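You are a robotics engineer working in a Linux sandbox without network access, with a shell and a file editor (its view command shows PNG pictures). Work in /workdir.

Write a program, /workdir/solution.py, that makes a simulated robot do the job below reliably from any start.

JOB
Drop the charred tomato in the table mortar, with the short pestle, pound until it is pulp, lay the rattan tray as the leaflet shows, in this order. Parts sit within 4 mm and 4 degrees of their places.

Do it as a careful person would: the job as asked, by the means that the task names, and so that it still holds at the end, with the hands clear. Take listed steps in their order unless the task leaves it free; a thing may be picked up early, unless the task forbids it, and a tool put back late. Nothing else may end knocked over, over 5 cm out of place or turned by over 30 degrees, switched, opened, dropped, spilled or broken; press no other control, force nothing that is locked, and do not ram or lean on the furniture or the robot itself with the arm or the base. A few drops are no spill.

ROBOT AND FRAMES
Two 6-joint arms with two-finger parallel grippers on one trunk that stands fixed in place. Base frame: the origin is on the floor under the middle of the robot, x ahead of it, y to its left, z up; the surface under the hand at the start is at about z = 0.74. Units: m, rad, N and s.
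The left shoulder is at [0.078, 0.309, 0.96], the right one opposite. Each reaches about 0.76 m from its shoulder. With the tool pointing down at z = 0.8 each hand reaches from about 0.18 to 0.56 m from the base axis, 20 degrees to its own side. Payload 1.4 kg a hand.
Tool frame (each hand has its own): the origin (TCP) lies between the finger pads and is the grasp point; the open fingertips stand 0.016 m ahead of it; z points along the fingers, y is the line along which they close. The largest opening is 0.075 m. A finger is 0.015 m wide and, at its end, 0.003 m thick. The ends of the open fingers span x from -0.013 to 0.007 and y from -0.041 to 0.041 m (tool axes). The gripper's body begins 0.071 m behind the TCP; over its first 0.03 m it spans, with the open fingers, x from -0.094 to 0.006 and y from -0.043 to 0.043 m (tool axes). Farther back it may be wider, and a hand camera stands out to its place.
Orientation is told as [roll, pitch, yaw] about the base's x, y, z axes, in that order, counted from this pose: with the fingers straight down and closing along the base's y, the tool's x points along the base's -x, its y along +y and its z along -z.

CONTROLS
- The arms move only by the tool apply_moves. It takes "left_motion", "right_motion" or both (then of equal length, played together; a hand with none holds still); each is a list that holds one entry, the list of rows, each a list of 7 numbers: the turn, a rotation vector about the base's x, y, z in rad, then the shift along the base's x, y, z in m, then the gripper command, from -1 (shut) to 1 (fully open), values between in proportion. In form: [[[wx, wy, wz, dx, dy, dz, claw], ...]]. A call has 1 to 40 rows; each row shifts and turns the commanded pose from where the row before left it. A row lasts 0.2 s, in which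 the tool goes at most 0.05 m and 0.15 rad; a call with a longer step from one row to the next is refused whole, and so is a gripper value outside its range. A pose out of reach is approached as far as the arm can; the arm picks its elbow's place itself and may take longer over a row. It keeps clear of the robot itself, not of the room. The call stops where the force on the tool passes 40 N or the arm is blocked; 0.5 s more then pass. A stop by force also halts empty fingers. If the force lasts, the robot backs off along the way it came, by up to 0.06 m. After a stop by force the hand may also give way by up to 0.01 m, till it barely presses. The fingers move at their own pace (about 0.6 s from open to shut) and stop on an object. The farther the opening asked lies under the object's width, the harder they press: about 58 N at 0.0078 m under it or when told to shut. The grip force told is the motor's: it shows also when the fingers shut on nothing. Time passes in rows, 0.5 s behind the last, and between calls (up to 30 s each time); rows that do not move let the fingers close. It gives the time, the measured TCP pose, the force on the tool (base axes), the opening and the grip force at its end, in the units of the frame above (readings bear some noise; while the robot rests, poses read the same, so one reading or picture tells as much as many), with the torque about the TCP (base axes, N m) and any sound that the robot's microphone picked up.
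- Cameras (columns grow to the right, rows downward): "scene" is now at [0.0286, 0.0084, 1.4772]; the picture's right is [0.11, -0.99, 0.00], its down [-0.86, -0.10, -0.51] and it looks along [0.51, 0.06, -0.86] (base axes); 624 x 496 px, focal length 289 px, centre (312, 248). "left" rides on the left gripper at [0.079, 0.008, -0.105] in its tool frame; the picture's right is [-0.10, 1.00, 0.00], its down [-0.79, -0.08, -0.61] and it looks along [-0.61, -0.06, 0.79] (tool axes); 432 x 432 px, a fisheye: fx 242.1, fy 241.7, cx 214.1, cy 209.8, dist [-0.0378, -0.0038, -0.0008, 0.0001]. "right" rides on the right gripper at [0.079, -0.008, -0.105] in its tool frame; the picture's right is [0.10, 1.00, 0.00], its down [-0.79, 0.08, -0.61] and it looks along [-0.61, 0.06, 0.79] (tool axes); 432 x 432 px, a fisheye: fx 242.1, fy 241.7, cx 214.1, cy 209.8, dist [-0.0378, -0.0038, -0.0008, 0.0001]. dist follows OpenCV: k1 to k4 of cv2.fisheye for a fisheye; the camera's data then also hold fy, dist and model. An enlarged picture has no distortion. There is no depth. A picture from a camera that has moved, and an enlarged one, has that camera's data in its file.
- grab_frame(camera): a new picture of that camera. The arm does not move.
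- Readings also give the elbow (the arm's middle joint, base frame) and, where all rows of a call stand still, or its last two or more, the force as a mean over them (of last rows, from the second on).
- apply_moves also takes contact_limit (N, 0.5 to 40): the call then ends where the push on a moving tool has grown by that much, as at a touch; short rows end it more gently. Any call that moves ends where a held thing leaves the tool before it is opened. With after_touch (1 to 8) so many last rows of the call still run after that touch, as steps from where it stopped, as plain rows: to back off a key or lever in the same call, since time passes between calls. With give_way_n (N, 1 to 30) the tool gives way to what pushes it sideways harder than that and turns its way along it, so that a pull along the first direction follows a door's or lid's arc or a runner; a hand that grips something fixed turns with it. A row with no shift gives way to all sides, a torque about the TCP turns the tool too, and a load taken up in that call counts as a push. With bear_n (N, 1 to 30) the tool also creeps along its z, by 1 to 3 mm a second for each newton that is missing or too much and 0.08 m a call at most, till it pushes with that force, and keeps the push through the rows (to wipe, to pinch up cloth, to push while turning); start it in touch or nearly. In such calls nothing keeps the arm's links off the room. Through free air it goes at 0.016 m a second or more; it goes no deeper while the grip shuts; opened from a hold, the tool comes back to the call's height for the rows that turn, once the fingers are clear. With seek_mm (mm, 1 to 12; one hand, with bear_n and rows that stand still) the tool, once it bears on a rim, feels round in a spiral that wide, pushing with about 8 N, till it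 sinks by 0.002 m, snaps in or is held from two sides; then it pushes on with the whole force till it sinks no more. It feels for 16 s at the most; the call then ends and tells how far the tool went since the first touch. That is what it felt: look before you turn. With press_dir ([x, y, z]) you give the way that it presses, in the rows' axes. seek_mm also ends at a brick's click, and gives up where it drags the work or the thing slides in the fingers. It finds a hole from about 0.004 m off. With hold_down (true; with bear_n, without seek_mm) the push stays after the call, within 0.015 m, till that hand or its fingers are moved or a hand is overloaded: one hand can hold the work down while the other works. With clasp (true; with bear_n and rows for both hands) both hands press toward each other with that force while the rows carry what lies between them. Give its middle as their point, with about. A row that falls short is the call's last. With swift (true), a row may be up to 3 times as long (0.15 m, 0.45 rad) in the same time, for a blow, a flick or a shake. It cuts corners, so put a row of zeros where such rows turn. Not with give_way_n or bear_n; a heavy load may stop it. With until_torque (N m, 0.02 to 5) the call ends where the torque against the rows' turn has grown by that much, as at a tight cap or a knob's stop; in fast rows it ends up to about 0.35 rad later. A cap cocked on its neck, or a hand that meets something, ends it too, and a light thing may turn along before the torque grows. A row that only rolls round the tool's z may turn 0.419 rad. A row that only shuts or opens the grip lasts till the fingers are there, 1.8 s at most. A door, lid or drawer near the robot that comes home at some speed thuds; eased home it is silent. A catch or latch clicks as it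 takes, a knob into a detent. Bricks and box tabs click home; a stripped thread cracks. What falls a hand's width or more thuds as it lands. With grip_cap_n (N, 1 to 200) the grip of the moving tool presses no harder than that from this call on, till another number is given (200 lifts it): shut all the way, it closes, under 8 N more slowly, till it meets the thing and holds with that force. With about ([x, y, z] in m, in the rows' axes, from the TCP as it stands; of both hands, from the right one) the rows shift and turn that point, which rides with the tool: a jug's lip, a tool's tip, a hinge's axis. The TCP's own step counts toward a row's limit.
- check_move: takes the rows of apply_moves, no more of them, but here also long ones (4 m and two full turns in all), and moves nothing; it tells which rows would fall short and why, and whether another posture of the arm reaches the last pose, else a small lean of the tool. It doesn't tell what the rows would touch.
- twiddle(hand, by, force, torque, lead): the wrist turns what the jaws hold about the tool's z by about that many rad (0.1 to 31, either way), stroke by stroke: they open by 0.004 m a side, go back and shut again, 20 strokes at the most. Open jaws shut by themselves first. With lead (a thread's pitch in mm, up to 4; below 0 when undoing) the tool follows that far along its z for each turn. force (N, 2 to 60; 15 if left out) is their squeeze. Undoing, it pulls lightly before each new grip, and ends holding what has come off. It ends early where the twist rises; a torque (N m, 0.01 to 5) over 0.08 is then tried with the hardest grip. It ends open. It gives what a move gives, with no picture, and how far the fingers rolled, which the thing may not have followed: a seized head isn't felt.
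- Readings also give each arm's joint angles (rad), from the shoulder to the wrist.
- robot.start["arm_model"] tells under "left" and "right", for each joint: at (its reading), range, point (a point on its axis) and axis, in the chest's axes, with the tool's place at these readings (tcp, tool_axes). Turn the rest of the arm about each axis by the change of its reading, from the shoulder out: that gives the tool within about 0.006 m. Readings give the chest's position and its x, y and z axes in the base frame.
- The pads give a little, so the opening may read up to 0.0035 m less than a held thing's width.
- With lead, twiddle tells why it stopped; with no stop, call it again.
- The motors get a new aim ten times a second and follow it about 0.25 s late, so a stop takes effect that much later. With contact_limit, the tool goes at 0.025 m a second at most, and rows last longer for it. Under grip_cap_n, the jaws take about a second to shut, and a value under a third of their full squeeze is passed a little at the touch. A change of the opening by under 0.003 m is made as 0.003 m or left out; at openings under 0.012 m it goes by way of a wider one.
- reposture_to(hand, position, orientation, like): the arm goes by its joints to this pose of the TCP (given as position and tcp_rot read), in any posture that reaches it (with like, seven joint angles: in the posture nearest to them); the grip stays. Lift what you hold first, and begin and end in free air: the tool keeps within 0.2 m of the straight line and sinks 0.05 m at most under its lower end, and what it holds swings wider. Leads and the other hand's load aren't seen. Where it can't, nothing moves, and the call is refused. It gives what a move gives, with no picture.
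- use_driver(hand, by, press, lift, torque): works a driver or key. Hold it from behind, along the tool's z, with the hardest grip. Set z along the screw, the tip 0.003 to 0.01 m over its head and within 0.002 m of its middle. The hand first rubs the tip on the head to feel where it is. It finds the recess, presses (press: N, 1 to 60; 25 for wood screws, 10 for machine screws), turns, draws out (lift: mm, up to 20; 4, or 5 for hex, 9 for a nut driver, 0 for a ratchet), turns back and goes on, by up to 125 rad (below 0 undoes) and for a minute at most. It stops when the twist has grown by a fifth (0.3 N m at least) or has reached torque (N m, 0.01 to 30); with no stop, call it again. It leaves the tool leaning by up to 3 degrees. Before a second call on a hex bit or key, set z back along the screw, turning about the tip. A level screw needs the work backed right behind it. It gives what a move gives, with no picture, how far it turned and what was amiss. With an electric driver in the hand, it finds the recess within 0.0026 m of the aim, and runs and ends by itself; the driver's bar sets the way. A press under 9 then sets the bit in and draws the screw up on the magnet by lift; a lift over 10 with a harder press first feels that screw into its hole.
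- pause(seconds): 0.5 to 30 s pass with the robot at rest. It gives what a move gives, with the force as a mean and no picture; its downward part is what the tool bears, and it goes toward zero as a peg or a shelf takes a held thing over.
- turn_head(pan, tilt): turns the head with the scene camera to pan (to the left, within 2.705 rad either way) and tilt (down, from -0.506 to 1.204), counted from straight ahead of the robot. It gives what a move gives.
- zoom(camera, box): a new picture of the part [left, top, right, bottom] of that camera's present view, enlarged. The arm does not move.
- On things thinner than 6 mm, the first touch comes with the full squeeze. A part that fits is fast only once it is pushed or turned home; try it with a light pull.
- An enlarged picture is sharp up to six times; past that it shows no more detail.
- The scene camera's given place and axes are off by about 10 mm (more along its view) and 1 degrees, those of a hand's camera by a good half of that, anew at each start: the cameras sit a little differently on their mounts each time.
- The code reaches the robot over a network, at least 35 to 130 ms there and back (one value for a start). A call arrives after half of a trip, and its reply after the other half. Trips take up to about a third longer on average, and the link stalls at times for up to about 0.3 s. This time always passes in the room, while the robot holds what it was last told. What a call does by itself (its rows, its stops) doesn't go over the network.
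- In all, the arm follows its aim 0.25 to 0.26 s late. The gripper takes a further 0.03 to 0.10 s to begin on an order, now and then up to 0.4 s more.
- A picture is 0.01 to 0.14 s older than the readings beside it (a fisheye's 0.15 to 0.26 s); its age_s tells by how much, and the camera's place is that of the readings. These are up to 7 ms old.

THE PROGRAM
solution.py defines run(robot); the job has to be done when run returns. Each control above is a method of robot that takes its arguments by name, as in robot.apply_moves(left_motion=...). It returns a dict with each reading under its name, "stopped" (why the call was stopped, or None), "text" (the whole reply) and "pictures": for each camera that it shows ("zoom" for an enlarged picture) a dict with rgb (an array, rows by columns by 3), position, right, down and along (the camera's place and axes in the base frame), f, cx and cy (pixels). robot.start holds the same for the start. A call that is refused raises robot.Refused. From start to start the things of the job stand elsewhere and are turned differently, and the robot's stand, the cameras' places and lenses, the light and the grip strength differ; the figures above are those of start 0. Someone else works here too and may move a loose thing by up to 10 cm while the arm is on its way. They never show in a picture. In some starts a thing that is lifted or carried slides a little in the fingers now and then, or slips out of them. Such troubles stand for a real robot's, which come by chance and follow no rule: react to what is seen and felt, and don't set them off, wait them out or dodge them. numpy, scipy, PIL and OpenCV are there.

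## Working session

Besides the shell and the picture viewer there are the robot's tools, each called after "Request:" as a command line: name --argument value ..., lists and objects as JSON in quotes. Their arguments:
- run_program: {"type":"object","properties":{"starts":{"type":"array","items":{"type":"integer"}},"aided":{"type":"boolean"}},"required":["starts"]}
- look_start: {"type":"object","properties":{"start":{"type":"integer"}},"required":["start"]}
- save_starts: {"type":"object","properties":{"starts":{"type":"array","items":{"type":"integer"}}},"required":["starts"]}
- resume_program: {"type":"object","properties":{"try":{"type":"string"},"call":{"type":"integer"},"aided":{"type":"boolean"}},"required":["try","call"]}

Start 0 reads:
time: 0.0
left_position: [0.2831, 0.4343, 1.017]
left_tcp_rot: [0.017, -0.004, 0.002]
left_ft_force: [-0.4, -0.1, 0.5]
left_moment: [-0.02, -0.02, -0.03]
left_grip_width: 0.0749
left_grip_force: 0.1
left_joint angles: [-0.457, 0.101, 0.0, 1.571, 1.459, 1.587, -0.456]
left_elbow: [0.102, 0.3208, 1.2229]
right_position: [0.2802, -0.1798, 1.018]
right_tcp_rot: [0.004, 0.007, 0.004]
right_ft_force: [1.0, 0.6, -0.3]
right_moment: [0.01, 0.01, -0.03]
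right_grip_width: 0.0749
right_grip_force: 0.0
right_joint angles: [0.422, 0.082, 0.0, 1.59, 1.475, 1.564, 0.421]
right_elbow: [0.0979, -0.283, 1.2229]
chest position: [-0.0002, -0.0, 0.96]
chest axes: [[1.0, 0.0004, 0.0], [-0.0004, 1.0, 0.0], [0.0, 0.0, 1.0]]
head pan, tilt: [0.112, 1.037]
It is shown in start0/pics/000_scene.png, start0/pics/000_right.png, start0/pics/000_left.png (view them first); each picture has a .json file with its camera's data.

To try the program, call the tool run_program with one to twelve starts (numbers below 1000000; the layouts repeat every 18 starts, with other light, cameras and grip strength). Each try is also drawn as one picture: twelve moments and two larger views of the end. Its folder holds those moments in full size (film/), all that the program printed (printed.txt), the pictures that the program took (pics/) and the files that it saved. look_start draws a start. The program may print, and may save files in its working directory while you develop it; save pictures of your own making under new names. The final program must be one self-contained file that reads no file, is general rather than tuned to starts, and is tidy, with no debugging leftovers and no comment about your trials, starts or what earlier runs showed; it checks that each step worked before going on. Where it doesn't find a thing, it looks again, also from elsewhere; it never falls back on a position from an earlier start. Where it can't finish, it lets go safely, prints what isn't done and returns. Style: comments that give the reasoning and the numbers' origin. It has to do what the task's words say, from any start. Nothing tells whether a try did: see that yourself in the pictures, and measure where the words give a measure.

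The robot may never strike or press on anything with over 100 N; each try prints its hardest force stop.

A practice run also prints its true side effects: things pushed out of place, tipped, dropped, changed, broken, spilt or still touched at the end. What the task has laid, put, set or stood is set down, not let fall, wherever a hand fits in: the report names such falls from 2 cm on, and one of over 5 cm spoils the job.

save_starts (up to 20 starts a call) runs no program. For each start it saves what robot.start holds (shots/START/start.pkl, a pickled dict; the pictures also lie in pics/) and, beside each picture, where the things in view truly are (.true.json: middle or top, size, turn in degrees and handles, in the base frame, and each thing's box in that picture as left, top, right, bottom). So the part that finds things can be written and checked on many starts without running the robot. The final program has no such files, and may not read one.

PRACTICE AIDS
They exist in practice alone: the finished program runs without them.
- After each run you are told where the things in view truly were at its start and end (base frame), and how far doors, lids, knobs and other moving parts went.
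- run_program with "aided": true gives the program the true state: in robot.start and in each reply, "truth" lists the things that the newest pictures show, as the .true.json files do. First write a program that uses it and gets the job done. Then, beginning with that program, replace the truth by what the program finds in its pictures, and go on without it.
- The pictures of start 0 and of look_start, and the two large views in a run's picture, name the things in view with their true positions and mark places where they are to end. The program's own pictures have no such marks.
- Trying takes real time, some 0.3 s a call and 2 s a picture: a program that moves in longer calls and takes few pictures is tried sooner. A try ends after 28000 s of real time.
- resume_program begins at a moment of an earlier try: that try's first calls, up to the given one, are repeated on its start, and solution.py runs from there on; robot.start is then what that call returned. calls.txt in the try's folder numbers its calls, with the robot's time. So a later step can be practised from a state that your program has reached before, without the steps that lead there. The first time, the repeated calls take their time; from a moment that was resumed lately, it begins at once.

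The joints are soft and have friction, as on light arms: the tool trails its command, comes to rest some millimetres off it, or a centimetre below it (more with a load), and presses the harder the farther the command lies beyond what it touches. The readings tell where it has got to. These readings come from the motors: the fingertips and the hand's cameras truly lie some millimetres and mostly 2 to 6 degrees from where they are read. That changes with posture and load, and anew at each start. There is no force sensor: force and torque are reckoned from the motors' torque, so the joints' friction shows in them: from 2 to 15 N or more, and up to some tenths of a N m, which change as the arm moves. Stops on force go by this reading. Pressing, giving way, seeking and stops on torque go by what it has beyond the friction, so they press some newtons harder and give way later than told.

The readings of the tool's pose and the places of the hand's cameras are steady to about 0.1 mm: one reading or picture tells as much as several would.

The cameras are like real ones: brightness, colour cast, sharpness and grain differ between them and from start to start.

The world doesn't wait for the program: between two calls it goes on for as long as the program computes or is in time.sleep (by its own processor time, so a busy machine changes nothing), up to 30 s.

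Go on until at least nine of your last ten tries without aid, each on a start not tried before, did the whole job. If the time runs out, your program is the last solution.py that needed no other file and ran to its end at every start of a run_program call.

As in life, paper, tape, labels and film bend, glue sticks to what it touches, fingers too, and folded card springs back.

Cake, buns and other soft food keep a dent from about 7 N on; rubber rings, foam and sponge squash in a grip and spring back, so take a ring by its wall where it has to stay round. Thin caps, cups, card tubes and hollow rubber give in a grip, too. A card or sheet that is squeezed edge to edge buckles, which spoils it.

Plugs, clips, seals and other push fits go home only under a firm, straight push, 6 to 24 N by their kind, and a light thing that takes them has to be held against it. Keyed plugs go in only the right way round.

```bash
cd /workdir; ls -laR . | head -50; for f in start0/pics/*.json; do echo $f; cat $f; echo; done; nproc; free -g; python3 -c "import cv2, scipy, numpy; print(cv2.__version__, scipy.__version__, numpy.__version__)"
```

```text
.:
total 16
drwxr-xr-x  4 agent agent 4096 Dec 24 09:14 .
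drwxr-xr-x 22 root  root  4096 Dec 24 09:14 ..
drwxr-xr-x  2 agent agent 4096 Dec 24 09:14 pics
drwxr-xr-x  3 agent agent 4096 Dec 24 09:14 start0

./pics:
total 8
drwxr-xr-x 2 agent agent 4096 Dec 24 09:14 .
drwxr-xr-x 4 agent agent 4096 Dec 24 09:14 ..

./start0:
total 12
drwxr-xr-x 3 agent agent 4096 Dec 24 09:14 .
drwxr-xr-x 4 agent agent 4096 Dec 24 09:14 ..
drwxr-xr-x 2 agent agent 4096 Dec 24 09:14 pics

./start0/pics:
total 988
drwxr-xr-x 2 agent agent   4096 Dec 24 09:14 .
drwxr-xr-x 3 agent agent   4096 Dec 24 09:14 ..
-rw-r--r-- 1 agent agent    275 Jan  1  1970 000_left.json
-rw-r--r-- 1 agent agent 275535 Jan  1  1970 000_left.png
-rw-r--r-- 1 agent agent    276 Jan  1  1970 000_right.json
-rw-r--r-- 1 agent agent 240570 Jan  1  1970 000_right.png
-rw-r--r-- 1 agent agent    198 Jan  1  1970 000_scene.json
-rw-r--r-- 1 agent agent 469909 Jan  1  1970 000_scene.png
start0/pics/000_left.json
{"position": [0.2039, 0.44, 1.1214], "right": [0.0957, 0.9952, 0.0194], "down": [0.7854, -0.0874, 0.6127], "along": [0.6115, -0.0435, -0.7901], "f": 242.1, "cx": 214.1, "cy": 209.8, "fy": 241.7, "dist": [-0.0378, -0.0038, -0.0008, 0.0001], "model": "fisheye", "age_s": 0.199}
start0/pics/000_right.json
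{"position": [0.2024, -0.1893, 1.1238], "right": [-0.0995, 0.9951, 0.0063], "down": [0.7914, 0.0753, 0.6066], "along": [0.6031, 0.0653, -0.795], "f": 242.1, "cx": 214.1, "cy": 209.8, "fy": 241.7, "dist": [-0.0378, -0.0038, -0.0008, 0.0001], "model": "fisheye", "age_s": 0.172}
start0/pics/000_scene.json
{"position": [0.0286, 0.0084, 1.4772], "right": [0.1122, -0.9937, 0.0], "down": [-0.8555, -0.0966, -0.5088], "along": [0.5056, 0.0571, -0.8609], "f": 289.3, "cx": 312.0, "cy": 248.0, "age_s": 0.097}
2
               total        used        free      shared  buff/cache   available
Mem:               3           0           3           0           0           3
Swap:              0           0           0
4.12.0 1.16.1 2.3.5
```

View /workdir/start0/pics/000_scene.png

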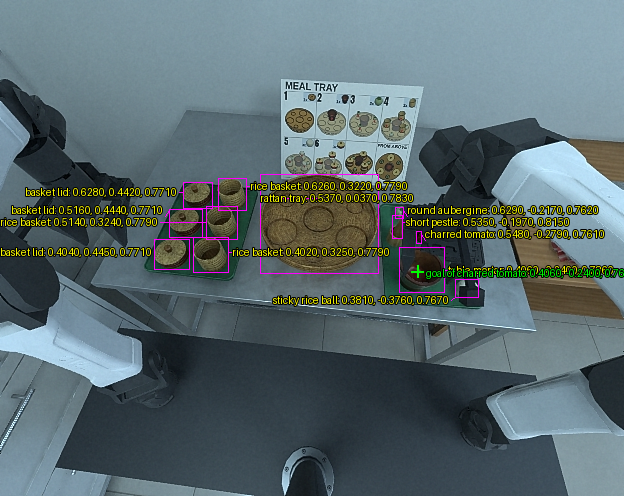

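View /workdir/start0/pics/000_right.png

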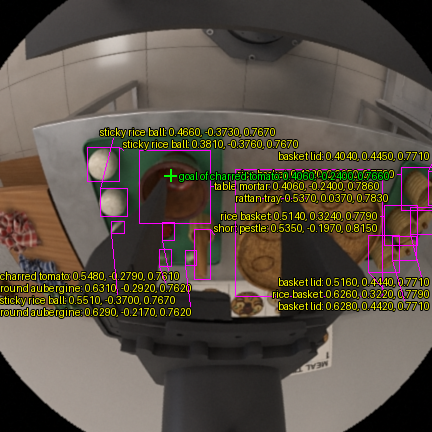

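View /workdir/start0/pics/000_left.png

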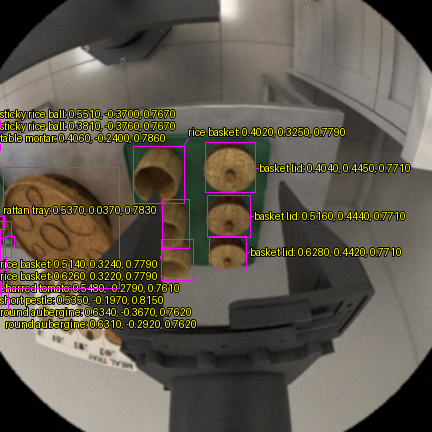

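Request:
save_starts --starts '[0,1,2,3,4,5,6,7,8,9,10,11,12,13,14,15,16,17]'

```text
shots/0: start.pkl, pics/000_scene.true.json, pics/000_right.true.json, pics/000_left.true.json
shots/1: start.pkl, pics/000_scene.true.json, pics/000_right.true.json, pics/000_left.true.json
shots/2: start.pkl, pics/000_scene.true.json, pics/000_right.true.json, pics/000_left.true.json
shots/3: start.pkl, pics/000_scene.true.json, pics/000_right.true.json, pics/000_left.true.json
shots/4: start.pkl, pics/000_scene.true.json, pics/000_right.true.json, pics/000_left.true.json
shots/5: start.pkl, pics/000_scene.true.json, pics/000_right.true.json, pics/000_left.true.json
shots/6: start.pkl, pics/000_scene.true.json, pics/000_right.true.json, pics/000_left.true.json
shots/7: start.pkl, pics/000_scene.true.json, pics/000_right.true.json, pics/000_left.true.json
shots/8: start.pkl, pics/000_scene.true.json, pics/000_right.true.json, pics/000_left.true.json
shots/9: start.pkl, pics/000_scene.true.json, pics/000_right.true.json, pics/000_left.true.json
shots/10: start.pkl, pics/000_scene.true.json, pics/000_right.true.json, pics/000_left.true.json
shots/11: start.pkl, pics/000_scene.true.json, pics/000_right.true.json, pics/000_left.true.json
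shots/12: start.pkl, pics/000_scene.true.json, pics/000_right.true.json, pics/000_left.true.json
shots/13: start.pkl, pics/000_scene.true.json, pics/000_right.true.json, pics/000_left.true.json
shots/14: start.pkl, pics/000_scene.true.json, pics/000_right.true.json, pics/000_left.true.json
shots/15: start.pkl, pics/000_scene.true.json, pics/000_right.true.json, pics/000_left.true.json
shots/16: start.pkl, pics/000_scene.true.json, pics/000_right.true.json, pics/000_left.true.json
shots/17: start.pkl, pics/000_scene.true.json, pics/000_right.true.json, pics/000_left.true.json
```

```bash
cd /workdir; ls -R shots/0; cat shots/0/pics/000_scene.true.json; echo; cat shots/0/pics/000_right.true.json; python3 -c "
import pickle
d=pickle.load(open('shots/0/start.pkl','rb'))
for k,v in d.items():
    if k=='pictures':
        for c,p in v.items(): print(c,{a:(b if a!='rgb' else (b.shape,b.dtype)) for a,b in p.items()})
    else: print(k,repr(v))
"
```

```text
shots/0:
pics
start.pkl

shots/0/pics:
000_left.json
000_left.png
000_left.true.json
000_right.json
000_right.png
000_right.true.json
000_scene.json
000_scene.png
000_scene.true.json
{"time_s": 0.0, "things": [{"name": "charred tomato", "centre": [0.548, -0.279, 0.761], "size": [0.049, 0.04, 0.032], "yaw": -68.0, "tilt": 0, "foot_top_z": [0.745, 0.777], "box": [416, 231, 421, 243]}, {"name": "table mortar", "centre": [0.406, -0.24, 0.786], "size": [0.111, 0.108, 0.083], "yaw": -88.0, "tilt": 0, "foot_top_z": [0.745, 0.828], "box": [399, 247, 444, 292]}, {"name": "short pestle", "centre": [0.535, -0.197, 0.815], "size": [0.032, 0.032, 0.14], "yaw": -88.0, "tilt": 0, "foot_top_z": [0.745, 0.885], "box": [392, 215, 402, 238]}, {"name": "rattan tray", "centre": [0.537, 0.037, 0.783], "size": [0.336, 0.336, 0.086], "yaw": -91.0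, "tilt": 0, "foot_top_z": [0.74, 0.826], "box": [260, 174, 378, 273]}, {"name": "rice basket", "centre": [0.402, 0.325, 0.779], "size": [0.076, 0.076, 0.068], "yaw": -91.0, "tilt": 0, "foot_top_z": [0.745, 0.813], "box": [193, 237, 228, 272]}, {"name": "sticky rice ball", "centre": [0.381, -0.376, 0.767], "size": [0.054, 0.054, 0.044], "yaw": -88.0, "tilt": 0, "foot_top_z": [0.745, 0.789], "box": [455, 279, 478, 297]}, {"name": "basket lid", "centre": [0.404, 0.445, 0.771], "size": [0.086, 0.086, 0.052], "yaw": -91.0, "tilt": 0, "foot_top_z": [0.745, 0.797], "box": [154, 239, 189, 269]}, {"name": "round aubergine", "centre": [0.634, -0.367, 0.762], "size": [0.038, 0.038, 0.034], "yaw": -88.0, "tilt": 0, "foot_top_z": [0.745, 0.779]}, {"name": "rice basket", "centre": [0.514, 0.324, 0.779], "size": [0.076, 0.076, 0.068], "yaw": -91.0, "tilt": 0, "foot_top_z": [0.745, 0.813], "box": [206, 206, 237, 239]}, {"name": "sticky rice ball", "centre": [0.466, -0.373, 0.767], "size": [0.054, 0.054, 0.044], "yaw": -88.0, "tilt": 0, "foot_top_z": [0.745, 0.789]}, {"name": "basket lid", "centre": [0.516, 0.444, 0.771], "size": [0.086, 0.086, 0.052], "yaw": -91.0, "tilt": 0, "foot_top_z": [0.745, 0.797], "box": [169, 209, 202, 237]}, {"name": "round aubergine", "centre": [0.631, -0.292, 0.762], "size": [0.038, 0.038, 0.034], "yaw": -88.0, "tilt": 0, "foot_top_z": [0.745, 0.779]}, {"name": "rice basket", "centre": [0.626, 0.322, 0.779], "size": [0.076, 0.076, 0.068], "yaw": -91.0, "tilt": 0, "foot_top_z": [0.745, 0.813], "box": [218, 178, 246, 210]}, {"name": "sticky rice ball", "centre": [0.551, -0.37, 0.767], "size": [0.054, 0.054, 0.044], "yaw": -88.0, "tilt": 0, "foot_top_z": [0.745, 0.789]}, {"name": "basket lid", "centre": [0.628, 0.442, 0.771], "size": [0.086, 0.086, 0.052], "yaw":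 -91.0, "tilt": 0, "foot_top_z": [0.745, 0.797], "box": [183, 182, 212, 208]}, {"name": "round aubergine", "centre": [0.629, -0.217, 0.762], "size": [0.038, 0.038, 0.034], "yaw": -88.0, "tilt": 0, "foot_top_z": [0.745, 0.779], "box": [395, 207, 403, 218]}]}
{"time_s": 0.0, "things": [{"name": "charred tomato", "centre": [0.548, -0.279, 0.761], "size": [0.049, 0.04, 0.032], "yaw": -68.0, "tilt": 0, "foot_top_z": [0.745, 0.777], "box": [162, 222, 174, 240]}, {"name": "table mortar", "centre": [0.406, -0.24, 0.786], "size": [0.111, 0.108, 0.083], "yaw": -88.0, "tilt": 0, "foot_top_z": [0.745, 0.828], "box": [139, 150, 210, 223]}, {"name": "short pestle", "centre": [0.535, -0.197, 0.815], "size": [0.032, 0.032, 0.14], "yaw": -88.0, "tilt": 0, "foot_top_z": [0.745, 0.885], "box": [194, 229, 210, 279]}, {"name": "rattan tray", "centre": [0.537, 0.037, 0.783], "size": [0.336, 0.336, 0.086], "yaw": -91.0, "tilt": 0, "foot_top_z": [0.74, 0.826], "box": [235, 169, 382, 296]}, {"name": "rice basket", "centre": [0.402, 0.325, 0.779], "size": [0.076, 0.076, 0.068], "yaw": -91.0, "tilt": 0, "foot_top_z": [0.745, 0.813], "box": [401, 167, 436, 210]}, {"name": "sticky rice ball", "centre": [0.381, -0.376, 0.767], "size": [0.054, 0.054, 0.044], "yaw": -88.0, "tilt": 0, "foot_top_z": [0.745, 0.789], "box": [87, 147, 119, 181]}, {"name": "basket lid", "centre": [0.404, 0.445, 0.771], "size": [0.086, 0.086, 0.052], "yaw": -91.0, "tilt": 0, "foot_top_z": [0.745, 0.797], "box": [428, 171, 448, 205]}, {"name": "round aubergine", "centre": [0.634, -0.367, 0.762], "size": [0.038, 0.038, 0.034], "yaw": -88.0, "tilt": 0, "foot_top_z": [0.745, 0.779]}, {"name": "rice basket", "centre": [0.514, 0.324, 0.779], "size": [0.076, 0.076, 0.068], "yaw": -91.0, "tilt": 0, "foot_top_z": [0.745, 0.813], "box":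 [384, 205, 417, 245]}, {"name": "sticky rice ball", "centre": [0.466, -0.373, 0.767], "size": [0.054, 0.054, 0.044], "yaw": -88.0, "tilt": 0, "foot_top_z": [0.745, 0.789], "box": [100, 188, 127, 216]}, {"name": "basket lid", "centre": [0.516, 0.444, 0.771], "size": [0.086, 0.086, 0.052], "yaw": -91.0, "tilt": 0, "foot_top_z": [0.745, 0.797], "box": [410, 207, 432, 234]}, {"name": "round aubergine", "centre": [0.631, -0.292, 0.762], "size": [0.038, 0.038, 0.034], "yaw": -88.0, "tilt": 0, "foot_top_z": [0.745, 0.779], "box": [159, 249, 171, 266]}, {"name": "rice basket", "centre": [0.626, 0.322, 0.779], "size": [0.076, 0.076, 0.068], "yaw": -91.0, "tilt": 0, "foot_top_z": [0.745, 0.813], "box": [368, 235, 399, 272]}, {"name": "sticky rice ball", "centre": [0.551, -0.37, 0.767], "size": [0.054, 0.054, 0.044], "yaw": -88.0, "tilt": 0, "foot_top_z": [0.745, 0.789], "box": [111, 221, 124, 233]}, {"name": "basket lid", "centre": [0.628, 0.442, 0.771], "size": [0.086, 0.086, 0.052], "yaw": -91.0, "tilt": 0, "foot_top_z": [0.745, 0.797], "box": [392, 236, 416, 260]}, {"name": "round aubergine", "centre": [0.629, -0.217, 0.762], "size": [0.038, 0.038, 0.034], "yaw": -88.0, "tilt": 0, "foot_top_z": [0.745, 0.779], "box": [185, 250, 196, 265]}]}stopped None
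text 'time: 0.0\nleft_position: [0.2831, 0.4343, 1.017]\nleft_tcp_rot: [0.017, -0.004, 0.002]\nleft_ft_force: [-0.4, -0.1, 0.5]\nleft_moment: [-0.02, -0.02, -0.03]\nleft_grip_width: 0.0749\nleft_grip_force: 0.1\nleft_joint angles: [-0.457, 0.101, 0.0, 1.571, 1.459, 1.587, -0.456]\nleft_elbow: [0.102, 0.3208, 1.2229]\nright_position: [0.2802, -0.1798, 1.018]\nright_tcp_rot: [0.004, 0.007, 0.004]\nright_ft_force: [1.0, 0.6, -0.3]\nright_moment: [0.01, 0.01, -0.03]\nright_grip_width: 0.0749\nright_grip_force: 0.0\nright_joint angles: [0.422, 0.082, 0.0, 1.59, 1.475, 1.564, 0.421]\nright_elbow: [0.0979, -0.283, 1.2229]\nchest position: [-0.0002, -0.0, 0.96]\nchest axes: [[1.0, 0.0004, 0.0], [-0.0004, 1.0, 0.0], [0.0, 0.0, 1.0]]\nhead pan, tilt: [0.112, 1.037]'
time 0.0
left_position [0.2831, 0.4343, 1.017]
left_tcp_rot [0.017, -0.004, 0.002]
left_ft_force [-0.4, -0.1, 0.5]
left_moment [-0.02, -0.02, -0.03]
left_grip_width 0.0749
left_grip_force 0.1
left_joint angles [-0.457, 0.101, 0.0, 1.571, 1.459, 1.587, -0.456]
left_elbow [0.102, 0.3208, 1.2229]
right_position [0.2802, -0.1798, 1.018]
right_tcp_rot [0.004, 0.007, 0.004]
right_ft_force [1.0, 0.6, -0.3]
right_moment [0.01, 0.01, -0.03]
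right_grip_width 0.0749
right_grip_force 0.0
right_joint angles [0.422, 0.082, 0.0, 1.59, 1.475, 1.564, 0.421]
right_elbow [0.0979, -0.283, 1.2229]
chest position [-0.0002, -0.0, 0.96]
chest axes [[1.0, 0.0004, 0.0], [-0.0004, 1.0, 0.0], [0.0, 0.0, 1.0]]
head pan, tilt [0.112, 1.037]
scene {'position': array([0.0286, 0.0084, 1.4772]), 'right': array([ 0.1122, -0.9937,  0.    ]), 'down': array([-0.8555, -0.0966, -0.5088]), 'along': array([ 0.5056,  0.0571, -0.8609]), 'f': 289.3, 'cx': 312.0, 'cy': 248.0, 'age_s': 0.097, 'rgb': ((496, 624, 3), dtype('uint8'))}
right {'position': array([ 0.2024, -0.1893,  1.1238]), 'right': array([-0.0995,  0.9951,  0.0063]), 'down': array([0.7914, 0.0753, 0.6066]), 'along': array([ 0.6031,  0.0653, -0.795 ]), 'f': 242.1, 'cx': 214.1, 'cy': 209.8, 'fy': 241.7, 'dist': array([-0.0378, -0.0038, -0.0008,  0.0001]), 'model': 'fisheye', 'age_s': 0.172, 'rgb': ((432, 432, 3), dtype('uint8'))}
left {'position': array([0.2039, 0.44  , 1.1214]), 'right': array([0.0957, 0.9952, 0.0194]), 'down': array([ 0.7854, -0.0874,  0.6127]), 'along': array([ 0.6115, -0.0435, -0.7901]), 'f': 242.1, 'cx': 214.1, 'cy': 209.8, 'fy': 241.7, 'dist': array([-0.0378, -0.0038, -0.0008,  0.0001]), 'model': 'fisheye', 'age_s': 0.199, 'rgb': ((432, 432, 3), dtype('uint8'))}
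arm_model {'left': {'at': [-0.4571, 0.10123, 0.0, 1.57027, 1.45962, 1.58563, -0.45536], 'range': [[-2.58309, 3.01942], [-1.53589, 2.05949], [0.0, 0.0], [0.03491, 3.05433], [-1.53589, 1.53589], [0.03491, 3.10669], [-2.05949, 2.05949]], 'point': [[0.06, 0.3, -0.0409], [0.078, 0.3088, 0.0], [0.078, 0.3088, 0.0], [0.1019, 0.3206, 0.2626], [0.3261, 0.4308, 0.2977], [0.3622, 0.4486, 0.2241], [0.3268, 0.4318, 0.1884]], 'axis': [[0.0, 0.0, -1.0], [-0.4413, 0.8973, 0.0], [0.0, 0.0, 0.0], [-0.4413, 0.8973, 0.0], [-0.4413, 0.8973, 0.0], [0.8973, 0.4413, 0.0105], [-0.0028, -0.018, 0.9998]], 'slides': [False, False, False, False, False, False, False], 'tcp': [0.2832, 0.4341, 0.0573], 'tool_axes': [[-1.0, -0.0018, -0.0029], [-0.0019, 0.9998, 0.018], [0.0028, 0.018, -0.9998]]}, 'right': {'at': [0.42289, 0.08203, 0.0, 1.59034, 1.47411, 1.56399, 0.42062], 'range': [[-2.58309, 3.01942], [-1.53589, 2.05949], [0.0, 0.0], [0.03491, 3.05433], [-1.53589, 1.53589], [0.03491, 3.10669], [-2.05949, 2.05949]], 'point': [[0.06, -0.3, -0.0409], [0.0782, -0.2918, 0.0], [0.0782, -0.2918, 0.0], [0.098, -0.2829, 0.2631], [0.3258, -0.1804, 0.298], [0.3615, -0.1643, 0.2238], [0.3252, -0.1804, 0.1887]], 'axis': [[0.0, 0.0, 1.0], [-0.4103, 0.9119, 0.0], [0.0, 0.0, 0.0], [-0.4103, 0.9119, 0.0], [-0.4103, 0.9119, 0.0], [-0.9119, -0.4103, 0.0049], [-0.0072, 0.0042, -1.0]], 'slides': [False, False, False, False, False, False, False], 'tcp': [0.2803, -0.18, 0.058], 'tool_axes': [[-1.0, -0.0023, 0.0072], [-0.0022, 1.0, 0.0042], [-0.0072, 0.0042, -1.0]]}}
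```

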